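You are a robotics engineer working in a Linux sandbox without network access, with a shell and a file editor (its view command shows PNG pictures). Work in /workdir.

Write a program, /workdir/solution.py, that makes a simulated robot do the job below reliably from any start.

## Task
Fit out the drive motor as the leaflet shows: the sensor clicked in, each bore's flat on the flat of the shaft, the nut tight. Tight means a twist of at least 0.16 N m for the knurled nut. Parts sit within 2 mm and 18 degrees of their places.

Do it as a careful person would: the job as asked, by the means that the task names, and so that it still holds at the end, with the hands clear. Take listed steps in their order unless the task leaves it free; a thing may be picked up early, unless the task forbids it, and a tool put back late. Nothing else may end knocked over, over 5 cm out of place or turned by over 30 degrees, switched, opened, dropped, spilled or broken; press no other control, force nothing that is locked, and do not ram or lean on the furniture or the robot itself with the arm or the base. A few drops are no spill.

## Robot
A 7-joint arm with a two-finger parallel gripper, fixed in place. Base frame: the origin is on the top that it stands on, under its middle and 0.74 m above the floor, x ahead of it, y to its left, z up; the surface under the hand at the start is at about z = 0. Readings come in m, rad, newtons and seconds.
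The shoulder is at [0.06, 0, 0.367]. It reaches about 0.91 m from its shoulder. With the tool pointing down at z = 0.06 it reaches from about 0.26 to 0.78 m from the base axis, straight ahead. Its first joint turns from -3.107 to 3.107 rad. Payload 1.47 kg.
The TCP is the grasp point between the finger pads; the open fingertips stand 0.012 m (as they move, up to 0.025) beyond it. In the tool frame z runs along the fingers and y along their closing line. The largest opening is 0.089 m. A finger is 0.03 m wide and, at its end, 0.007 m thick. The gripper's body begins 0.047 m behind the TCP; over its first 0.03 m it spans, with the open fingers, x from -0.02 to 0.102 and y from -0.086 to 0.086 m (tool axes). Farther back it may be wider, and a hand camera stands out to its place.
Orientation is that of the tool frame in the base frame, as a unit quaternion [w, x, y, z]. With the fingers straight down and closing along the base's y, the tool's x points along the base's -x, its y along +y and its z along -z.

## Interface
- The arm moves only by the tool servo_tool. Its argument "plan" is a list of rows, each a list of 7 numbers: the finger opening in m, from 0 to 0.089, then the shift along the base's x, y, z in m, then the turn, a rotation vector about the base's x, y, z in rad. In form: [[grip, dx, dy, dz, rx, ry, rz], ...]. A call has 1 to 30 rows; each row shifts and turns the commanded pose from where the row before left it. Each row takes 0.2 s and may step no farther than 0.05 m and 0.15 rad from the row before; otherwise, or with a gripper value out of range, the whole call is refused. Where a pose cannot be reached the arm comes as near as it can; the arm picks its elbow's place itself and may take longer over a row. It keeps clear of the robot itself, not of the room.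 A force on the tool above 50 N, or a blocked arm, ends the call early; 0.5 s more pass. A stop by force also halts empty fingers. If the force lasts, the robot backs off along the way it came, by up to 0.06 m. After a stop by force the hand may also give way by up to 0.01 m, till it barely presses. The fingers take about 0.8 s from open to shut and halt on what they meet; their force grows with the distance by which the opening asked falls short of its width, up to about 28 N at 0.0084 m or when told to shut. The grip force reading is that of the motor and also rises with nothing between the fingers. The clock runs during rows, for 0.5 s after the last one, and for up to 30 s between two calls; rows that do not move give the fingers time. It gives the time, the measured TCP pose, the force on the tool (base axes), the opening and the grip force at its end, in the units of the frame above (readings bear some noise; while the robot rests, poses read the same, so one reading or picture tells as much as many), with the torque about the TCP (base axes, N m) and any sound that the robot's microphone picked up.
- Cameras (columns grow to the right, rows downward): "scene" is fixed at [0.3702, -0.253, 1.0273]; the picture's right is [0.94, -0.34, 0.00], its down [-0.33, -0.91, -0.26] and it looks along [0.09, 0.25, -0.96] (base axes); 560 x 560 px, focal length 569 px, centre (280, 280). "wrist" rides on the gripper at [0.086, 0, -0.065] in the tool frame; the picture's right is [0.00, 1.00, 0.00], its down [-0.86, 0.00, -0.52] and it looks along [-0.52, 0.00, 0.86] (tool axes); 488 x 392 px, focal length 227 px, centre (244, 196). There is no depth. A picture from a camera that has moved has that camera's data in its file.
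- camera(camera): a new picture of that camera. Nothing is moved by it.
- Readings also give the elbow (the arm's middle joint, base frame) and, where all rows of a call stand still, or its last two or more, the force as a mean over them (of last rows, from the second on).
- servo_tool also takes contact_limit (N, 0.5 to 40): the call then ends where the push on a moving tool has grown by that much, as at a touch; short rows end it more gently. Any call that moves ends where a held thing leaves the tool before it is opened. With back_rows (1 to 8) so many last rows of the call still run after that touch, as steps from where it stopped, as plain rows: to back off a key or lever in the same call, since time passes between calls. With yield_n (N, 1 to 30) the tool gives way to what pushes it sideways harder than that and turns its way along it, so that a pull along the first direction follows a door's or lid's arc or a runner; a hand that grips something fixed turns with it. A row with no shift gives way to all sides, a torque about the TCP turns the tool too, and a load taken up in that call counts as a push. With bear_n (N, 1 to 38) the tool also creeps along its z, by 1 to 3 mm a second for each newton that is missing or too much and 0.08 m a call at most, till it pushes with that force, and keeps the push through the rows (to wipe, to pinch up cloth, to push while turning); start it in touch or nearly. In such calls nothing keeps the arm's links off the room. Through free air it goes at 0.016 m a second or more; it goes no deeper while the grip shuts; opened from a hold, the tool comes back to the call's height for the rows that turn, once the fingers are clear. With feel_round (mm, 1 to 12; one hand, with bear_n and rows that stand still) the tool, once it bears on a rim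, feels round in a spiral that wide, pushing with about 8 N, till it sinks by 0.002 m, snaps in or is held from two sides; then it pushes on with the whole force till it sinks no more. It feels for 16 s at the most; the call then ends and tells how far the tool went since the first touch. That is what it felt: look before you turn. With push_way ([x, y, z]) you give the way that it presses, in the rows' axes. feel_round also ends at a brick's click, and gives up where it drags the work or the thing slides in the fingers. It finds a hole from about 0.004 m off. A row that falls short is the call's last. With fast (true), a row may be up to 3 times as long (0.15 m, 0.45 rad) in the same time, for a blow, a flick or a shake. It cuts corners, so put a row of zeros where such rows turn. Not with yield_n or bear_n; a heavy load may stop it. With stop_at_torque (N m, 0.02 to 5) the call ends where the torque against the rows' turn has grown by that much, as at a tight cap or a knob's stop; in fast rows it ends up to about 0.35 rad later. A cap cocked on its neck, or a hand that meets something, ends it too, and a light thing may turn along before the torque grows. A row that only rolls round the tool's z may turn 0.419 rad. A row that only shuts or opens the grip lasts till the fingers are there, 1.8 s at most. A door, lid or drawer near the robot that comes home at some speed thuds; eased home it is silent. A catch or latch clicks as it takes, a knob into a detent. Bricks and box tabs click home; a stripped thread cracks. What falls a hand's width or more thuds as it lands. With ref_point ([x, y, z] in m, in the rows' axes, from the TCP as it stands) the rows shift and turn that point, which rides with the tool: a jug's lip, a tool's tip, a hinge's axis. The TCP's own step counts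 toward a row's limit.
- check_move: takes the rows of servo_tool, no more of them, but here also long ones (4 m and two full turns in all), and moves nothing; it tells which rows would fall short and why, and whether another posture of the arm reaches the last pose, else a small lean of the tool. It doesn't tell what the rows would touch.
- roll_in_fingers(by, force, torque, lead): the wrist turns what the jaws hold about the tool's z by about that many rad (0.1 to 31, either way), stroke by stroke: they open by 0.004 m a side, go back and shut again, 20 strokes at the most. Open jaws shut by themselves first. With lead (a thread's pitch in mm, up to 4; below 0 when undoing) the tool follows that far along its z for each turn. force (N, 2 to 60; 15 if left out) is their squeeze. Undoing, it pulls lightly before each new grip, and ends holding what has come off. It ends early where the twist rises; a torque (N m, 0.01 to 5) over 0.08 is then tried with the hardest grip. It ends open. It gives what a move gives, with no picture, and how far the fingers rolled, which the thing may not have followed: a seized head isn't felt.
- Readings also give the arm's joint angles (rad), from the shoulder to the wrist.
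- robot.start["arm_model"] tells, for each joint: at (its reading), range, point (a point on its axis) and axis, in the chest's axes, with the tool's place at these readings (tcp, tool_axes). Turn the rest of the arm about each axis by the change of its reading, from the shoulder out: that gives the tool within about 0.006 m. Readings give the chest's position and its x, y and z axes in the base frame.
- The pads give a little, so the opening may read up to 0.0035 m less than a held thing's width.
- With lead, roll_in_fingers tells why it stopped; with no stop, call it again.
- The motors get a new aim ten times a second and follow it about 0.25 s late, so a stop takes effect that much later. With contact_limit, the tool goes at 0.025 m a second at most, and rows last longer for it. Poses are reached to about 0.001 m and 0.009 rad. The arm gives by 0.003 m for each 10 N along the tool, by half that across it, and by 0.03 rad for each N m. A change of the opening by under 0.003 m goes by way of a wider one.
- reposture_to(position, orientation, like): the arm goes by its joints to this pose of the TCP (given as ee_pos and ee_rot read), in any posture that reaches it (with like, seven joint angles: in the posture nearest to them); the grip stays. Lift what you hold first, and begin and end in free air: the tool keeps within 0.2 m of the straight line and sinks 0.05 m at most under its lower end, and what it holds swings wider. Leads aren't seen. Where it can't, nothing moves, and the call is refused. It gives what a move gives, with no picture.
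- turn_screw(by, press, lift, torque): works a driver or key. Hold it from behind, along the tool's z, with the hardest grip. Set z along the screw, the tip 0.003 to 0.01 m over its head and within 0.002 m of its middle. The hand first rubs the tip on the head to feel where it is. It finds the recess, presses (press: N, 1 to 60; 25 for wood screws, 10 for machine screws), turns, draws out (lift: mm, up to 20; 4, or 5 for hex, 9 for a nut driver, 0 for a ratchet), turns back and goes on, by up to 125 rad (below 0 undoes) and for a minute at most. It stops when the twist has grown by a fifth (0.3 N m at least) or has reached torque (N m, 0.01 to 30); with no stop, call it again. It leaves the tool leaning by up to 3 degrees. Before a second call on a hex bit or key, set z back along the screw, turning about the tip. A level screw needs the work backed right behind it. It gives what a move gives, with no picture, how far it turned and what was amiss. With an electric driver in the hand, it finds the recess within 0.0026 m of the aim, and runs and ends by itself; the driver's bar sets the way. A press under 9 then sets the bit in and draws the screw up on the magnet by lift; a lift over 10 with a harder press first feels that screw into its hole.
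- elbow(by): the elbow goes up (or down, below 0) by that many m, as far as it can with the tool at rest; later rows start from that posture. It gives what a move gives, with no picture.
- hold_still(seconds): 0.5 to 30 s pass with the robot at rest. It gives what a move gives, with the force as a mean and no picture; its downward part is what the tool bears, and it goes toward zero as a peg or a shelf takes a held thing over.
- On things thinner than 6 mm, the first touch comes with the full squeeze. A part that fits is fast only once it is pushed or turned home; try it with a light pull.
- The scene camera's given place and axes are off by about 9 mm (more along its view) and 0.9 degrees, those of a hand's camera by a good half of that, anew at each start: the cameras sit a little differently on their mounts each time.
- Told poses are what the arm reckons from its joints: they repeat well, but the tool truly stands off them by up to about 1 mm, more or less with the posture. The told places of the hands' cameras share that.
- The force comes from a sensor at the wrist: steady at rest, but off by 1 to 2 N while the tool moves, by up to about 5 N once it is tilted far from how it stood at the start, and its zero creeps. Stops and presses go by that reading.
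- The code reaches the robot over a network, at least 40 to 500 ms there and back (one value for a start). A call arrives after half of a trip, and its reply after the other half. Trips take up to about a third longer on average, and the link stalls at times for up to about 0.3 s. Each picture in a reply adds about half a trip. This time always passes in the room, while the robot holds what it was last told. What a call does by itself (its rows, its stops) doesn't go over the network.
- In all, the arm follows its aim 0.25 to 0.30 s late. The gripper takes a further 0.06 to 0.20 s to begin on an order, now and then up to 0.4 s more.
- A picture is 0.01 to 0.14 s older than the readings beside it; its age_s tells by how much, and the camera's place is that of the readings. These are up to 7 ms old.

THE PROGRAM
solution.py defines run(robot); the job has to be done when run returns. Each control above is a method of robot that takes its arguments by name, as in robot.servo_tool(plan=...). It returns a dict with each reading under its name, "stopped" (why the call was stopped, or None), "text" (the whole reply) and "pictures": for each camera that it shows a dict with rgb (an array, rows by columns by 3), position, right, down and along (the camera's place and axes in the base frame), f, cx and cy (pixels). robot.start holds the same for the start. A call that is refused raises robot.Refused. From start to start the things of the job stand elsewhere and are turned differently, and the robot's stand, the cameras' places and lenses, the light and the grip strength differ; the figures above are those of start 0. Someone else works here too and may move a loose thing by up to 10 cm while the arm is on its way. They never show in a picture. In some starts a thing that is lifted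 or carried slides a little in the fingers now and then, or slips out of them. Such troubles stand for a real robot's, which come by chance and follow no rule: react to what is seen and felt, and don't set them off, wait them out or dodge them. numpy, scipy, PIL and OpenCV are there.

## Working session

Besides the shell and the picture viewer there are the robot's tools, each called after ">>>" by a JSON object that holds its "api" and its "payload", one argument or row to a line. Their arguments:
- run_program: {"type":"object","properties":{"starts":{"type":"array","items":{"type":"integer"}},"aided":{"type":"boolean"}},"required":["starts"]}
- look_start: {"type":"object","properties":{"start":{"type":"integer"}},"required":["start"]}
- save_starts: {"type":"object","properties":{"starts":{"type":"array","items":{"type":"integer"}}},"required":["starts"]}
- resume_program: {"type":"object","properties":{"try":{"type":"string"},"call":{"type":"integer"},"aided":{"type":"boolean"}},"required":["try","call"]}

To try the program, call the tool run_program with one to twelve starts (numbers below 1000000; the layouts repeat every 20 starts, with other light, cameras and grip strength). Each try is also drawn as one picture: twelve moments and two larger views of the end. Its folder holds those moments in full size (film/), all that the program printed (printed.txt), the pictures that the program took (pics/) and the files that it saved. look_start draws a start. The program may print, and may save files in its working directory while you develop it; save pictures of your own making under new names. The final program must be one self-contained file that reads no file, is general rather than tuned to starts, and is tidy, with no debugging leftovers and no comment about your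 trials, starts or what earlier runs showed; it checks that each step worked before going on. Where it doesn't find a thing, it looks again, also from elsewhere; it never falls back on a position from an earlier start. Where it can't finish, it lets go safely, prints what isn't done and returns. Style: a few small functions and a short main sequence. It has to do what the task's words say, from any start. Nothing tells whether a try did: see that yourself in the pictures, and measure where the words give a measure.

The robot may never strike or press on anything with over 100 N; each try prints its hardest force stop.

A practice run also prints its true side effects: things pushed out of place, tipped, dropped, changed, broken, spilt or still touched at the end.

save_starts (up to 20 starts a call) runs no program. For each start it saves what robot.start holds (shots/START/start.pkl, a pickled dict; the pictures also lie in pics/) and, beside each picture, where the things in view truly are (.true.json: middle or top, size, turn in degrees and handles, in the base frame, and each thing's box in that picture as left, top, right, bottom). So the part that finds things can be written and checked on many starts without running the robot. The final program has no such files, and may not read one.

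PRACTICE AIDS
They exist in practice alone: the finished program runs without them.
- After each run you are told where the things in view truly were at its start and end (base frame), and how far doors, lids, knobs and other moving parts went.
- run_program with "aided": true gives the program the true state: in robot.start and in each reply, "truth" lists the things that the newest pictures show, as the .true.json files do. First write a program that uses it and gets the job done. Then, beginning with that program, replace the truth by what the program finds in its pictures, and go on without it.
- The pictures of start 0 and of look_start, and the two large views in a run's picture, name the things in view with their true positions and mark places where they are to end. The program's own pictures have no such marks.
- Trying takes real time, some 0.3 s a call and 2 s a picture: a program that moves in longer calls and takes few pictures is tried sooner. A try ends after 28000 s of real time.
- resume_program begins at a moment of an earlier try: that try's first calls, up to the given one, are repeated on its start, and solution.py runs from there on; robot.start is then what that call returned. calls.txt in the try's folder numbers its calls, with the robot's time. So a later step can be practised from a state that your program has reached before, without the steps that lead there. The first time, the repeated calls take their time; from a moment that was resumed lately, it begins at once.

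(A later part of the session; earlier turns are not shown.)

View /tmp/a.png

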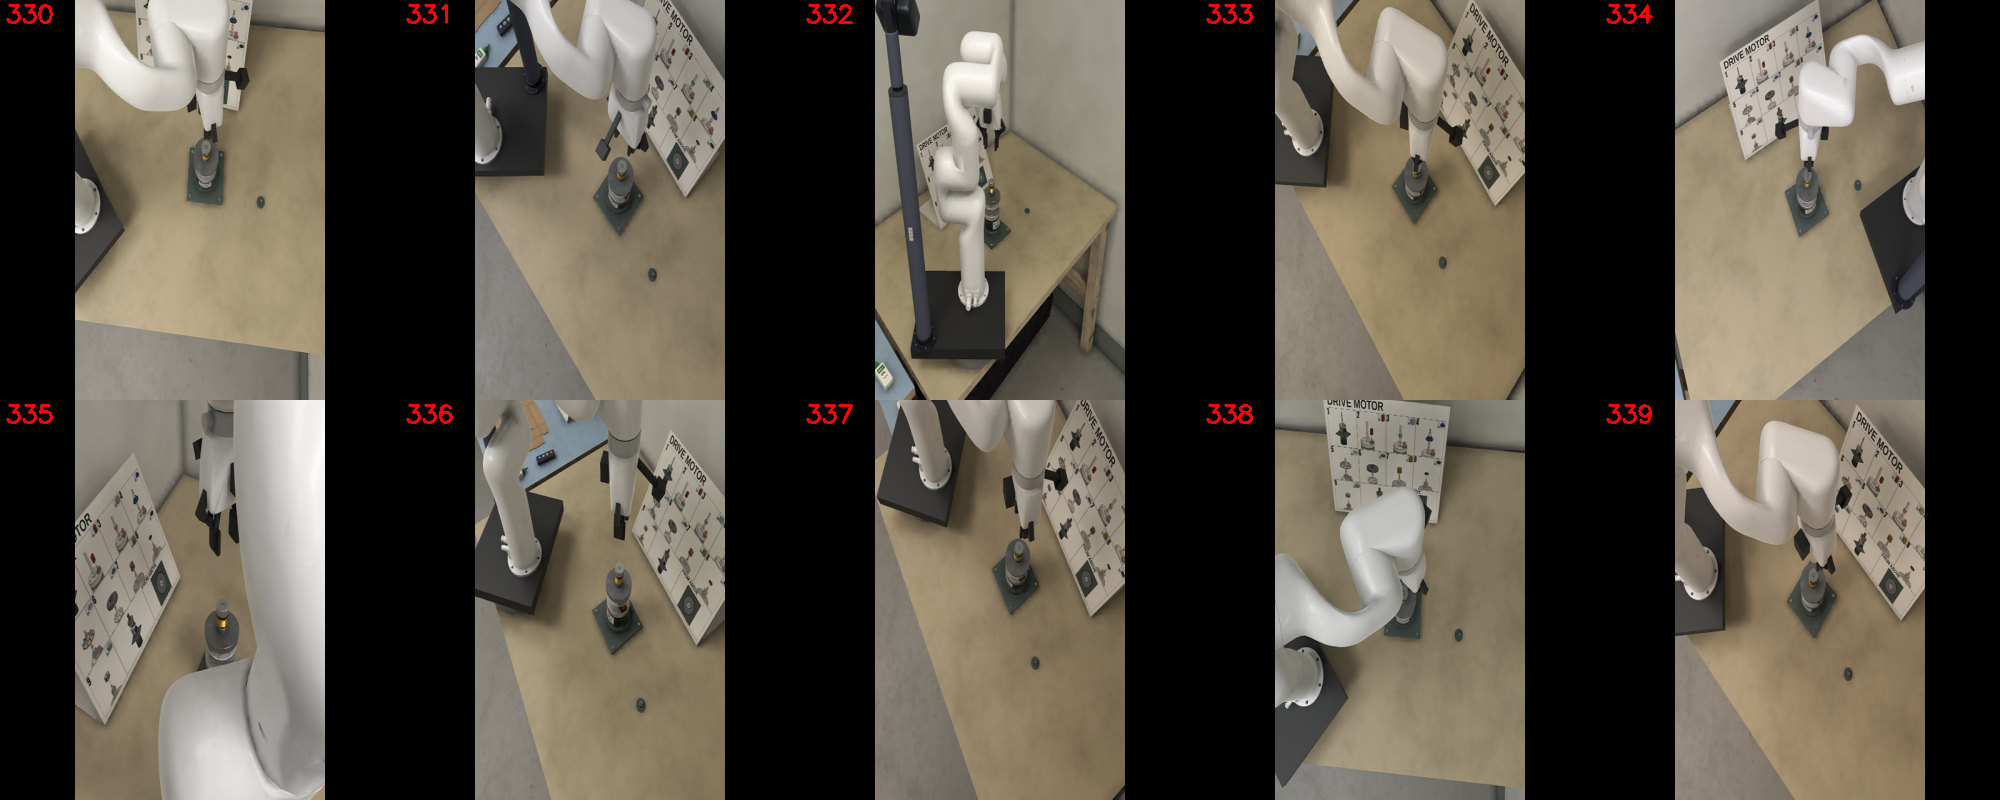

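```bash
cd /workdir; sed -n 1,560p solution.py
```

```text
"""Fit out the drive motor in the leaflet's order: sensor, spacer, disc, fan, flywheel, pulley, washer, nut.

The motor and each part are found by fitting their outlines to the hand camera's pictures. A part is
measured again in the fingers, lowered by feel and checked on its seat before the next one is fetched.
"""
from collections import namedtuple
from functools import cached_property
from itertools import product

import cv2
import numpy as np
from scipy.ndimage import maximum_filter
from scipy.optimize import least_squares, linear_sum_assignment
from scipy.spatial.transform import Rotation

# ---- Geometry, pictures and the motor's shape

UP = np.array([0.0, 0.0, 1.0])
SHOULDER = np.array([0.06, 0.0, 0.367])
PLATE_HALF, PLATE_Z = 0.070, 0.007
FACE_R, FACE_Z = 0.041, 0.085
SOCKET_X, SOCKET_HALF, SOCKET_Z = 0.031, (0.0082, 0.0102), 0.094
STUD_R, SHAFT_Z, STUD_Z = 0.0039, 0.172, 0.194
CELL = 0.002
MOUNT_SPREAD = np.array([0.008] * 3 + [0.004] * 3)


def rot(vector):
    return Rotation.from_rotvec(vector).as_matrix()


def wrap(angle):
    return (angle + np.pi) % (2 * np.pi) - np.pi


def heading(angle):
    return np.stack([np.cos(angle), np.sin(angle), 0 * angle], -1)


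def apart(place, other):
    return np.linalg.norm(place[..., :2] - other[:2], axis=-1)


def distance_to(mask, step):
    return step * cv2.distanceTransform((~mask).astype(np.uint8), cv2.DIST_L2, cv2.DIST_MASK_PRECISE)


def grid(centre, half, step, z=0.0):
    ticks = np.arange(-round(half / step), round(half / step) + 1) * step
    x, y = np.meshgrid(centre[0] + ticks, centre[1] + ticks, indexing="ij")
    return np.stack([x, y, np.full_like(x, z)], -1)


class View:
    """A picture and its camera; mount corrects the told camera pose (turn, shift)."""

    def __init__(self, picture, mount=np.zeros(6)):
        self.picture = picture
        self.rgb = np.asarray(picture["rgb"], np.float32)
        self.logs = np.log(self.rgb + 12)
        self.set_mount(mount)

    def set_mount(self, mount):
        told = np.array([self.picture[k] for k in ("right", "down", "along")], float).T
        self.axes = told @ rot(mount[:3])
        self.eye = np.asarray(self.picture["position"], float) + told @ mount[3:]

    @cached_property
    def tone(self):
        """Each pixel's tones relative to the table near it, and as a fourth number whether it is table."""
        tone = tones(cv2.GaussianBlur(self.rgb, (0, 0), 0.7), table_colour(self)).astype(np.float32)
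        weight = bare_table(tone, 0.06)
        table = cv2.GaussianBlur(tone * weight[..., None], (0, 0), 15)
        tone -= table / (cv2.GaussianBlur(weight, (0, 0), 15)[..., None] + 0.01)
        return np.dstack([tone, bare_table(tone, 0.085)])

    def bare(self, points):
        return self.read(self.project(points), self.tone)[..., 3] > 0.5

    def project(self, points):
        local = (points - self.eye) @ self.axes
        scale = self.picture["f"] / np.maximum(local[..., 2:], 1e-3)
        return local[..., :2] * scale + [self.picture["cx"] - 0.5, self.picture["cy"] - 0.5]

    def read(self, pixels, image=None):
        """Colours at the pixels; NaN outside the picture."""
        shape = pixels.shape[:-1]
        where = np.clip(pixels, -9, 9999).reshape(-1, shape[-1], 2).astype(np.float32)
        found = cv2.remap(self.rgb if image is None else image, where, None, cv2.INTER_CUBIC,
                          borderMode=cv2.BORDER_CONSTANT, borderValue=(np.nan,) * 4)
        return found.reshape(*shape, -1)

    def colours(self, points):
        return self.read(self.project(points))

    def trace(self, outline):
        """Pixels of an outline and the unit normals to it."""
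        pixels = self.project(outline)
        run = pixels[..., 1, :] - pixels[..., 0, :]
        run /= np.linalg.norm(run, axis=-1, keepdims=True) + 1e-12
        return pixels[..., 0, :], run[..., ::-1] * [1, -1]

    def contrast(self, outline, span=1):
        """How clearly the picture shows an edge within span pixels of each point of an outline (0 to 1)."""
        pixels, normals = self.trace(outline)
        step = self.read(pixels + span * normals, self.logs) - self.read(pixels - span * normals, self.logs)
        return np.nan_to_num(np.tanh(np.linalg.norm(step, axis=-1) / 0.35))

    def edges(self, outline, reach):
        """The strongest edge within reach of each outline point: pixel, normal, whether there is one."""
        pixels, normals = self.trace(outline)
        ticks = np.arange(-reach - 1, reach + 1.1, 0.25)
        profile = self.read(pixels[:, None] + normals[:, None] * ticks[:, None])
        slope = np.nan_to_num(np.linalg.norm(profile[:, 6:] - profile[:, :-6], axis=-1))
        peak = slope.argmax(1)
        inner, rows = np.clip(peak, 1, slope.shape[1] - 2), np.arange(len(peak))
        left, top, right = (slope[rows, inner + k] for k in (-1, 0, 1))
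        offset = ticks[inner + 3] + 0.125 * (left - right) / np.minimum(left + right - 2 * top, -1e-3)
        found = (peak == inner) & (top > 4 + 0.08 * np.nan_to_num(profile).mean((1, 2)))
        return pixels + normals * offset[:, None], normals, found


def ring(radius, z, count=40):
    """An outline is an array of points, each paired with a close neighbour along the edge."""
    angles = np.linspace(0, 2 * np.pi, count, endpoint=False)[:, None] + [0, 1e-3]
    return radius * heading(angles) + UP * z


def line(start, end, count=8):
    shares = np.linspace(0.15, 0.85, count)[:, None, None] + np.array([[0], [1e-3]])
    return np.asarray(start) * (1 - shares) + np.asarray(end) * shares


def box_outline(centre_x, half, low, high, eye, lid=False):
    """The silhouette of an upright box; with lid, the near edges of its top too."""
    corners = np.array([[1, -1, 0], [1, 1, 0], [-1, 1, 0], [-1, -1, 0]]) * [*half, 0] + [centre_x, 0, 0]
    faces = [np.cross(corners[i] - corners[i - 1], UP) @ (eye - corners[i]) > 0 for i in range(4)]
    lines = []
    for i, corner in enumerate(corners):
        for z in [low] + [high] * lid if faces[i] else [high]:
            lines.append(line(corners[i - 1] + UP * z, corner + UP * z))
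        if faces[i] != faces[(i + 1) % 4]:
            lines.append(line(corner + UP * low, corner + UP * high))
    return np.vstack(lines)


def placed(outline, pose):
    """A pose is x, y, z and yaw; a fifth number is a tilt toward the yaw."""
    return outline @ (rot(UP * pose[3]) @ rot([0, sum(pose[4:]), 0])).T + pose[:3]


def seen_from(view, pose):
    """The camera's place in a thing's own frame."""
    return (view.eye - pose[:3]) @ rot(UP * pose[3])


def snap(views, outlines, pose, spread, reaches, mount=None):
    """Fit a pose (and with mount, the camera's mount too) so that outlines lie on the pictures' edges.

    spread is the doubt in each number. Returns them fitted, and the share of points on an edge.
    """
    prior = values = np.r_[pose, [] if mount is None else mount]
    size = len(pose)

    def misses(values):
        if mount is not None:
            for view in views:
                view.set_mount(values[size:])
        return np.concatenate([((view.project(placed(outline[:, 0], values[:size])) - pixels) * normals).sum(1)[found]
                               for view, outline, (pixels, normals, found) in zip(views, outlines, edges)])

    def cost(steps):
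        return np.r_[np.arcsinh(misses(prior + steps * spread) / 0.3), steps]

    for reach in reaches:
        edges = [view.edges(placed(outline, values[:size]), reach) for view, outline in zip(views, outlines)]
        values = prior + spread * least_squares(cost, (values - prior) / spread, loss="soft_l1", f_scale=2).x
        good = (abs(misses(values)) < 0.7).sum()
    return values, good / sum(map(len, outlines))


def table_colour(view):
    """The colour of the tan top, the yellowest that fills much of a picture; it serves as white balance."""
    seen = cv2.blur(view.rgb, (5, 5))[::4, ::4].reshape(-1, 3) + 1
    seen = seen[seen[:, 1] >= 0.5 * np.percentile(seen[:, 1], 80)]
    paleness = np.log(seen[:, 2] / seen[:, :2].sum(1))
    warm = paleness < np.percentile(paleness, 20) + 0.1
    return np.median(seen[paleness <= np.median(paleness[warm])], 0)


def tones(colours, table):
    """Log brightness, blueness and redness, all relative to the table."""
    r, g, b = np.moveaxis(np.log((np.maximum(colours, 0) + 4) / (table + 4)), -1, 0)
    return np.stack([(r + g + b) / 3, b - (r + g) / 2, r - g], -1)


def bare_table(tone, most_blue):
    """1 on large patches of the table's tone, else 0."""
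    light, blue, red = np.moveaxis(tone, -1, 0)
    alike = (light > -0.9) & (blue > -0.28) & (blue < most_blue) & (abs(red) < 0.14)
    _, labels, stats, _ = cv2.connectedComponentsWithStats(alike.astype(np.uint8), connectivity=4)
    return (alike & (stats[labels, cv2.CC_STAT_AREA] > 2000)).astype(np.float32)


def spot_motor(view, centre=(0.3, 0.0), half=0.8):
    """Best place for a pale disc over a dark green plate, and how well it matches (0 to 1)."""
    table, step = table_colour(view), 0.004
    floor = grid(centre, half, step, PLATE_Z)
    light, blue, red = np.moveaxis(tones(view.colours(floor), table), -1, 0)
    green = (light < -0.3) & (blue > 0.1) & (red < -0.15)
    light, blue, red = np.moveaxis(tones(view.colours(floor + UP * (FACE_Z - PLATE_Z)), table), -1, 0)
    pale = (light > -0.25) & (blue > 0.13) & (abs(red + 0.09) < 0.07)
    radius = np.linalg.norm(grid([0, 0], 0.072, step), axis=-1)

    def share(mask, ring):
        return cv2.filter2D(mask.astype(np.float32), -1, ring.astype(np.float32) / ring.sum())

    score = share(green, (radius > 0.05) & (radius < 0.068)) * share(pale, radius < 0.038)
    best = np.unravel_index(score.argmax(), score.shape)
    return floor[best] * [1, 1, 0], float(score[best])


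def unhidden(outline, eye, radius, low, high):
    """The points of an outline that an upright cylinder on the origin does not hide."""
    for z in np.arange(low, high, 0.005):
        points = outline[:, 0]
        passing = points + (eye - points) * (z - points[:, 2:]) / (eye[2] - points[:, 2:])
        outline = outline[(points[:, 2] > z) | (np.hypot(passing[:, 0], passing[:, 1]) > radius)]
    return outline


def motor_outline(eye):
    side = np.arctan2(eye[1], eye[0]) + np.array([1, -1]) * np.arccos(STUD_R / np.hypot(*eye[:2]))
    stud = [line(p + UP * SHAFT_Z, p + UP * STUD_Z, 14) for p in STUD_R * heading(side)]
    plate = box_outline(0, (PLATE_HALF, PLATE_HALF), 0.001, PLATE_Z, eye)
    outline = np.vstack([plate[abs(plate[:, 0, 2] - plate[:, 1, 2]) < 1e-9], ring(FACE_R, FACE_Z, 48),
                         box_outline(SOCKET_X, SOCKET_HALF, FACE_Z, SOCKET_Z, eye)])
    outline = unhidden(unhidden(outline, eye, FACE_R + 0.002, 0.01, FACE_Z), eye, 0.008, 0.1, STUD_Z)
    return np.vstack([outline, *stud, ring(0.003, STUD_Z, 12)])


def fit_motor(views, guess):
    """Motor pose, camera mount and quality of fit, from views taken all round the shaft."""
    centres = []
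    for view in views:
        shifts = grid(guess, 0.024, 0.001).reshape(-1, 3)
        centres.append(shifts[view.contrast(ring(FACE_R, FACE_Z) + shifts[:, None, None]).mean(1).argmax()])
    marks = [view.project(centre + UP * FACE_Z) for view, centre in zip(views, centres)]

    def misses(values):
        for view in views:
            view.set_mount(values[2:])
        seen = [view.project(np.r_[values[:2], FACE_Z]) for view in views]
        return np.r_[np.ravel(seen) - np.ravel(marks), values[2:] / MOUNT_SPREAD]

    values = least_squares(misses, np.r_[np.mean(centres, 0)[:2], np.zeros(6)], loss="soft_l1", x_scale=0.001).x

    def support(yaw):
        pose = np.r_[values[:2], 0, yaw]
        rim = box_outline(SOCKET_X, np.subtract(SOCKET_HALF, 0.001), SOCKET_Z, SOCKET_Z, np.array([SOCKET_X, 0, 1]))
        return sum(view.contrast(placed(motor_outline(seen_from(view, pose)), pose)).mean()
                   - 0.3 * np.nanmean(view.read(view.project(placed(rim[:, 0], pose)), view.logs)) for view in views)

    pose = np.r_[values[:2], 0, max(np.radians(np.arange(0, 360, 2)), key=support)]
    outlines = [motor_outline(seen_from(view, pose)) for view in views]
    spread = np.r_[0.01, 0.01, 1e-4, 0.1, MOUNT_SPREAD]
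    values, quality = snap(views, outlines, pose, spread, (4, 3, 2, 1.5), values[2:])
    return values[:4], values[4:], quality


# ---- The parts and how they look

# rim, deck: outer radius and its height; hub: gripped radius; tip: fingertips over the part's foot;
# lean: most that the hand may lean while fitting it; entry, seat: height of its foot on the motor
# once lowered and at the end; tone: its look against the table; half: half length and width, if it
# is not round from above; turn: if it has fallen over, the hand's leans from and to that turn it;
# tilt: how far it is tipped, if it leans on something; shaft: the length of shaft that rises out of it.
Part = namedtuple("Part", "name rim deck hub height bore keyed tip lean entry seat tone half turn tilt shaft",
                  defaults=((), (), 0.0, 0.0))
SENSOR, SPACER, DISC, FAN, FLYWHEEL, PULLEY, WASHER, NUT = PARTS = (
    Part("speed sensor", 0.0095, 0.023, 0.008, 0.023, 0, False, 0.012, 0.0, 0.085, 0.085, (-0.54, -0.38, 0.86),
         half=(0.006, 0.008)),
    Part("shaft spacer", 0.0098, 0.010, 0.0098, 0.010, 0.006, False, 0.002, 0.1, 0.088, 0.088, (-0.05, 0.2, -0.08)),
    Part("magnet disc", 0.0211, 0.003, 0.0118, 0.013, 0.006, True, 0.0055, 0.1, 0.098, 0.098, (-0.54, 0.89, -0.41)),
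    Part("cooling fan", 0.039, 0.002, 0.0118, 0.020, 0.006, True, 0.013, 0.1, 0.111, 0.111, (0.23, 0.2, -0.07)),
    Part("iron flywheel", 0.0435, 0.013, 0.0148, 0.024, 0.006, True, 0.014, 0.1, 0.131, 0.131, (0.1, 0.26, -0.1)),
    Part("belt pulley", 0.0148, 0.020, 0.0148, 0.020, 0.006, True, 0.004, 0.1, 0.155, 0.155, (-0.1, -0.61, 0.11)),
    Part("thrust washer", 0.0128, 0.004, 0.0128, 0.004, 0.0041, False, -0.002, 0.3, 0.177, 0.175, (-1.2, 0.23, -0.11)),
    Part("knurled nut", 0.0146, 0.014, 0.0146, 0.014, 0.0039, False, 0.002, 0.0, 0.186, 0.1795, (0.28, 0.23, -0.1)))
WHEELS = DISC, FAN, FLYWHEEL
FLAT_Y, DOT_Z, WASHER_STAND = -0.0046, 0.015, 0.012
QUARTER_TURN, FLIP, TOPPLE = (-0.4, 1.05), (-0.55, 1.1), (0.0, 0.0)
Thing = namedtuple("Thing", "place radius likeness")


def spot_things(view):
    """Small things that stand on bare table, each with its likeness (0 to 1) to every part."""
    floor = grid(view.eye, 0.56, CELL, 0.01)
    tone, bare = view.read(view.project(floor), view.tone)[..., :3], view.bare(floor)
    depth = distance_to(bare, CELL)
    smooth, things = cv2.GaussianBlur(depth, (0, 0), 1.5), []
    for i, j in np.argwhere((smooth == maximum_filter(smooth, 7)) & (depth > 0.004) & (depth < 0.06)):
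        near = np.s_[max(i - 40, 0):i + 41, max(j - 40, 0):j + 41]
        away = apart(floor[near], floor[i, j])
        radius = depth[near][away < 1.5 * CELL].max()
        free = bare[near][(away > radius + 0.004) & (away < radius + 0.012)].mean()
        colour = np.median(tone[near][away < 0.9 * radius], 0)
        misfits = [np.r_[(colour - part.tone) / [0.35, 0.1, 0.1] / (1 + abs(np.array(part.tone))),
                         (radius - part.rim - 0.0005) / 0.0025, (1 - free) / 0.25] for part in PARTS]
        likeness = np.exp(-0.5 * (np.array(misfits) ** 2).sum(1))
        if likeness.max() > 0.01 and np.isfinite(tone[near][away < radius + 0.004]).all():
            things.append(Thing(floor[i, j] * [1, 1, 0], radius, dict(zip(PARTS, likeness))))
    return things


def signs_of(view, part, places):
    """How much a picture speaks for the part (0 to 1) at each place of a grid, on any ground."""
    if part is SENSOR:
        red = view.read(view.project(places + UP * 0.008), view.tone)[..., 2] > 0.5
        return cv2.GaussianBlur(red.astype(np.float32), (0, 0), 4)
    outline = part_outline(part, view.eye)[::2]
    return np.array([view.contrast(outline + row[:, None, None]).mean(1) for row in places])


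def roller_outline(radius, back, front, eye):
    """What shows of a cylinder that lies along x."""
    side = np.arctan2(eye[2], eye[1]) + np.array([1, -1]) * np.arccos(min(radius / np.hypot(*eye[1:]), 1))
    edges = [line(point + UP * back, point + UP * front, 6) for point in radius * heading(side)]
    for x, out in ((back, -1), (front, 1)):
        end = ring(radius, x, 28)
        edges.append(end[(end[:, 0, :2] @ eye[1:] > radius ** 2) | (out * (eye[0] - x) > 0.02)])
    return np.roll(np.vstack(edges), 1, -1)


def part_outline(part, eye):
    if not part.bore:
        return box_outline(0, part.half, 0, part.height, eye, lid=True)
    if part.turn == TOPPLE:
        face, axle = part.half[0], UP * part.rim
        hub = [roller_outline(FLYWHEEL.hub, face, FLYWHEEL.height - face, eye - axle)[::2]] * int(eye[0] > -0.03)
        return np.vstack([roller_outline(part.rim, -face, face, eye - axle), *hub]) + axle
    if part.half:
        near = np.copysign(part.half[0], eye[0])
        ends = np.vstack([ring(part.hub, near, 32), ring(part.bore, near, 16), ring(part.hub, -near, 32)[3:14]])
        return np.roll(ends, 1, -1) + UP * part.hub
    bore = ring(part.bore, part.height, 32)
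    if part.keyed:
        bore[..., 1] = np.maximum(bore[..., 1], FLAT_Y)
    rim = [ring(part.rim, part.deck, 32)] if part.rim > part.hub else []
    outline = np.vstack([ring(part.hub, part.height, 32), bore, *rim])
    if part.shaft:
        foot = ring(part.rim, 0, 32)
        outline = np.vstack([outline, foot[foot[:, 0] @ eye > 0.2 * part.rim * np.hypot(*eye[:2])]])
    return unhidden(outline, eye, part.bore - 0.0002, part.height, part.height + part.shaft)


def find_flat(view, part, pose):
    """The yaw at which the paint mark and the bore's flat show best, and how clear that mark is."""
    yaws = np.radians(np.arange(360))

    def logs(xs, ys):
        spots = np.array([[x, y, part.height] for x in xs for y in ys])
        points = np.array([placed(spots, np.r_[pose[:3], yaw]) for yaw in yaws])
        return view.read(view.project(points), view.logs).mean(1)

    along = (-0.007, -0.008, -0.009, -0.010)
    mark, left, right = (logs(xs, along) for xs in ((-0.0006, 0, 0.0006), (-0.003,), (0.003,)))
    ridge = np.sqrt(np.maximum(((mark - left) * (mark - right)).sum(1), 0))
    flat = logs((-0.002, -0.001, 0.001, 0.002), (-0.0051,)).mean(1)
    best = np.nan_to_num(ridge + 0.5 * flat).argmax()
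    return yaws[best], ridge[best]


def level(reach):
    """A search over a level surface: the shifts to try, and the doubt in each number of a pose."""
    return grid([0, 0], reach, max(0.0007, reach / 32)).reshape(-1, 3), np.array([0.003, 0.003, 1e-6, 1e-4])


def plumb(low, high, play=1e-6):
    """The same for a search up and down."""
    return np.arange(low, high, 0.0005)[:, None] * UP, np.array([play, play, 0.003, 1e-4])


def fit_part(view, part, guess, search, turns=(0.0,)):
    """A part's pose (foot and yaw) near a guess, and the quality of the fit (0 to 1)."""
    shifts, spread = search
    poses, span = [guess + [0, 0, 0, turn] for turn in turns], 1 + (shifts[-1, 0] > 0.03)
    outlines = [placed(part_outline(part, seen_from(view, pose)), pose) for pose in poses]
    scores = [view.contrast(outline + shifts[:, None, None], span).mean(1) for outline in outlines]
    turn, shift = np.unravel_index(np.argmax(scores), np.shape(scores))
    pose, spread = poses[turn] + np.r_[shifts[shift], 0], spread + [0, 0, 0, 0.2 * (len(turns) > 1)]
    for reaches in ((2 * span,), (1.5, 1.5)):
        pose, quality = snap([view], [part_outline(part, seen_from(view, pose))], pose, spread, reaches)
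    return pose, quality


def has_colour(view, part, pose):
    top = placed(ring((part.bore + part.hub) / 2, part.height)[:, 0], pose)
    return (abs(np.median(tones(view.colours(top), table_colour(view)), 0) - part.tone) < [1.0, 0.42, 0.42]).all()


def fallen_shapes(part):
    """The shapes that a part may have after a fall: hub down, standing on its rim, or on its side."""
    if part in WHEELS:
        hub_down = part._replace(hub=part.rim, keyed=False, tip=0.002, turn=FLIP)
        on_rim = hub_down._replace(half=(part.deck / 2, part.rim), height=2 * part.rim, tip=0.062, turn=TOPPLE)
        return [hub_down, on_rim] if part is FLYWHEEL else [hub_down]
    if part is WASHER:
        return []
    sizes = [part.half, part.half[::-1]] if part is SENSOR else [(part.hub, part.hub)]
    return [part._replace(half=(part.height / 2, y), height=2 * z, keyed=False, tip=0.001, turn=QUARTER_TURN)
            for y, z in sizes]


def fit_leaning(view, part, guess):
    """The shape, pose and quality of fit of a wide part that is propped up on something near a guess."""
    outline = part_outline(part._replace(keyed=False), view.eye) - UP * part.height
    tops, fits = grid(guess, 0.022, 0.001, guess[2] + part.height).reshape(-1, 3), []
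    for tilt, yaw in product((0.25, 0.55), np.arange(8) * np.pi / 4):
        pose = np.array([0, 0, part.rim * np.sin(tilt), yaw, tilt])
        pose[:3] += tops[view.contrast(placed(outline[:64], pose) + tops[:, None, None]).mean(1).argmax()]
        pose, quality = snap([view], [outline], pose, np.array([0.005, 0.005, 0.005, 0.5, 0.15]), (7, 4, 2, 1.5))
        sight = view.eye - pose[:3]
        facing = (placed(UP, pose) - pose[:3]) @ sight > 0.5 * np.linalg.norm(sight)
        fits.append((pose, quality * (facing and 0.1 < abs(pose[4]) < 0.8)))
    (x, y, top, yaw, tilt), quality = max(fits, key=lambda fit: fit[1])
    shape = part._replace(height=top - guess[2], tip=top - guess[2] - part.height + part.tip, turn=(), tilt=tilt)
    return shape, np.array([x, y, guess[2], yaw]), quality


def upside_down(view, part, pose):
    """Whether the sensor's dot is at its low end, or the pulley's paint mark is missing."""
    if part is SENSOR:
        x = np.copysign(part.half[0], seen_from(view, pose)[0])
        high, low = view.colours(placed(np.array([[x, 0, DOT_Z], [x, 0, part.height - DOT_Z]]), pose))[:, 0]
        return low < 0.65 * high
    return part is PULLEY and find_flat(view, part, pose)[1] < 0.2


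def recognise(views, part, guess):
    """The shape of a part as it rests near a guess, and its pose and quality of fit in the last view."""
    def fit(shape, reach):
        turns = np.arange(-1.5, 4.7 if shape.turn == TOPPLE else 1.6, 0.1) if shape.half else (0.0,)
        pose, quality = fit_part(views[-1], shape, guess, level(reach), turns)
        for _ in range(2 * shape.keyed):
            pose[3] = find_flat(views[-1], shape, pose)[0]
            pose, quality = fit_part(views[-1], shape, pose, level(0.001))
        return shape, pose, quality

    def support(found):
        shape, pose, quality = found
        return quality - 0.1 * bool(shape.turn) + sum(fit_part(v, shape, pose, level(0.003))[1] for v in views[:-1])

    shapes, fits = (part, *fallen_shapes(part)), [fit(part, 0.014)]
    if fits[0][2] < 0.7:
        fits += [fit(shape, 0.022) for shape in shapes if shape.turn != TOPPLE]
    if part in WHEELS and max(found[2] for found in fits) < 0.6:
        fits += [found for found in (fit(shape, 0.048) for shape in shapes) if found[2] > 0.45]
    shape, pose, quality = max(fits, key=support)
    if quality < 0.65 and part in WHEELS:
        for leaning in (fit_leaning(views[-1], rough, guess) for rough in shapes[:2]):
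            if leaning[2] > max(0.7, quality + 0.1):
                return leaning
    return shape._replace(turn=QUARTER_TURN) if upside_down(views[-1], shape, pose) else shape, pose, quality


# ---- Moving the hand

OPEN = 0.089
SPARE = 0.014
TIP, OPEN_TIP, PALM = 0.025, 0.012, 0.045
TRAVEL_Z, SWING_Z = 0.27, 0.36
MAX_ROLL = 2.8


def bearing(point):
    return np.arctan2(point[1] - SHOULDER[1], point[0] - SHOULDER[0])


def tool_axes(yaw, lean=0.0):
    """Fingers down with the camera on the side of yaw; lean tips the fingers toward that side."""
    return rot(UP * yaw) @ rot([0, -lean, 0]) @ np.diag([1.0, -1.0, -1.0])


class Hand:
    """Moves the tool and keeps the last reply. A move gives True if nothing stopped it."""

    def __init__(self, robot):
        self.robot, self.opening, self.width, self.mount = robot, OPEN, 0.0, np.zeros(6)
        self.snapped, self.inner = False, 0.33
        self.note(robot.start)

    def note(self, reply):
        self.reply, self.position, self.joints = reply, np.array(reply["ee_pos"]), reply["joint angles"]
        self.axes = Rotation.from_quat(np.roll(reply["ee_rot"], -1)).as_matrix()
        self.yaw, self.lean = np.arctan2(self.axes[0, 1], -self.axes[1, 1]), np.arcsin(self.axes[2, 0])
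        self.snapped |= "snap" in str(reply.get("heard"))
        if "arm was blocked" in str(reply.get("stopped")):
            self.inner = min(self.inner + 0.03, 0.42)
        return not reply.get("stopped") and "out of reach" not in reply["text"]

    def send(self, steps, rest=0, shut=0, **options):
        """Run steps, the first shut of them with the grip shut, and then rest rows that stand still."""
        steps = [*steps, *np.zeros((rest, 6))]
        plan = [np.r_[self.opening * (k >= shut), step].tolist() for k, step in enumerate(steps)]
        return all(self.note(self.robot.servo_tool(plan=plan[first:first + 30], **options))
                   for first in range(0, len(plan), 30))

    def shift(self, way, turn=0.0, step=0.04, **options):
        count = int(max(np.linalg.norm(way) / step, abs(turn) / 0.13)) + 1
        return self.send([np.r_[way, UP * turn] / count] * count, **options)

    def over(self, point, z):
        """The nearest point at a height that is in easy reach and keeps the elbow from swinging out behind."""
        reach = np.clip(apart(point, SHOULDER), self.inner, 0.66)
        return np.r_[SHOULDER[:2], z] + reach * heading(bearing(point))

    def way_up(self, point, height):
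        """Corners of the way from a point up to a height: straight up and then, near the base, outward."""
        top = self.over(point, max(height, point[2]))
        z = np.interp(apart(point, SHOULDER), (self.inner - 0.09, self.inner), (0.155, top[2]))
        return [np.r_[point[:2], z], top] if point[2] < z < top[2] else [top]

    def rise(self, height):
        return all(self.shift(corner - self.position) for corner in self.way_up(self.position, height))

    def go(self, position, yaw, lean=0.0, step=0.04, **options):
        """Go straight to a pose, turning the way that keeps the last joint in its range; a long turn begins first."""
        turn, tip, way = wrap(yaw - self.yaw), lean - self.lean, position - self.position
        roll = self.joints[6] + wrap(bearing(position) - bearing(self.position)) - turn
        turn += 2 * np.pi * np.sign(roll) * (abs(roll) > 3.3 and abs(turn) > 0.4)
        shifts = int(np.linalg.norm(way) / step) + 1
        count = max(shifts, int(np.hypot(turn, tip) / 0.12) + 1)
        stages = [tool_axes(self.yaw + turn * k, self.lean + tip * k) for k in np.arange(1, count + 1) / count]
        turns = [Rotation.from_matrix(new @ old.T).as_rotvec() for old, new in zip([self.axes] + stages, stages)]
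        return self.send([np.r_[way / shifts * (k >= count - shifts), turns[k]] for k in range(count)], **options)

    def travel(self, position, yaw, lean=0.0, height=TRAVEL_Z):
        """Go up, across at a height that clears the motor (upright, if a lean is steep), and down to a pose."""
        steepest = max(abs(lean), abs(self.lean))
        down = self.way_up(position, height + 0.05 * steepest)[::-1]
        return (self.rise(height + 0.05 * steepest)
                and (steepest < 0.35 or self.go(self.position, self.yaw) and self.go(down[0], yaw))
                and all(self.go(corner, yaw, lean) for corner in down if np.linalg.norm(corner - position) > 0.01)
                and self.go(position, yaw, lean, rest=2))

    def swing(self, position, yaw):
        """Go through free air to an upright pose with the elbow up and the wrist unwound."""
        like = [bearing(position), 0, 0, 2.0, 0, 1.1, wrap(bearing(position) - yaw)]
        try:
            return self.note(self.robot.reposture_to(
                position=[float(v) for v in position], like=[float(v) for v in like],
                orientation=np.roll(Rotation.from_matrix(tool_axes(yaw)).as_quat(), 1).tolist()))
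        except self.robot.Refused:
            return self.go(position, yaw)

    def wait_over(self, place):
        """Come to rest high over a place, by the joints: along straight lines the elbow drifts out sideways."""
        self.rise(SWING_Z)
        roll = np.clip(wrap(bearing(self.position) - self.yaw), -2.6, 2.6)
```

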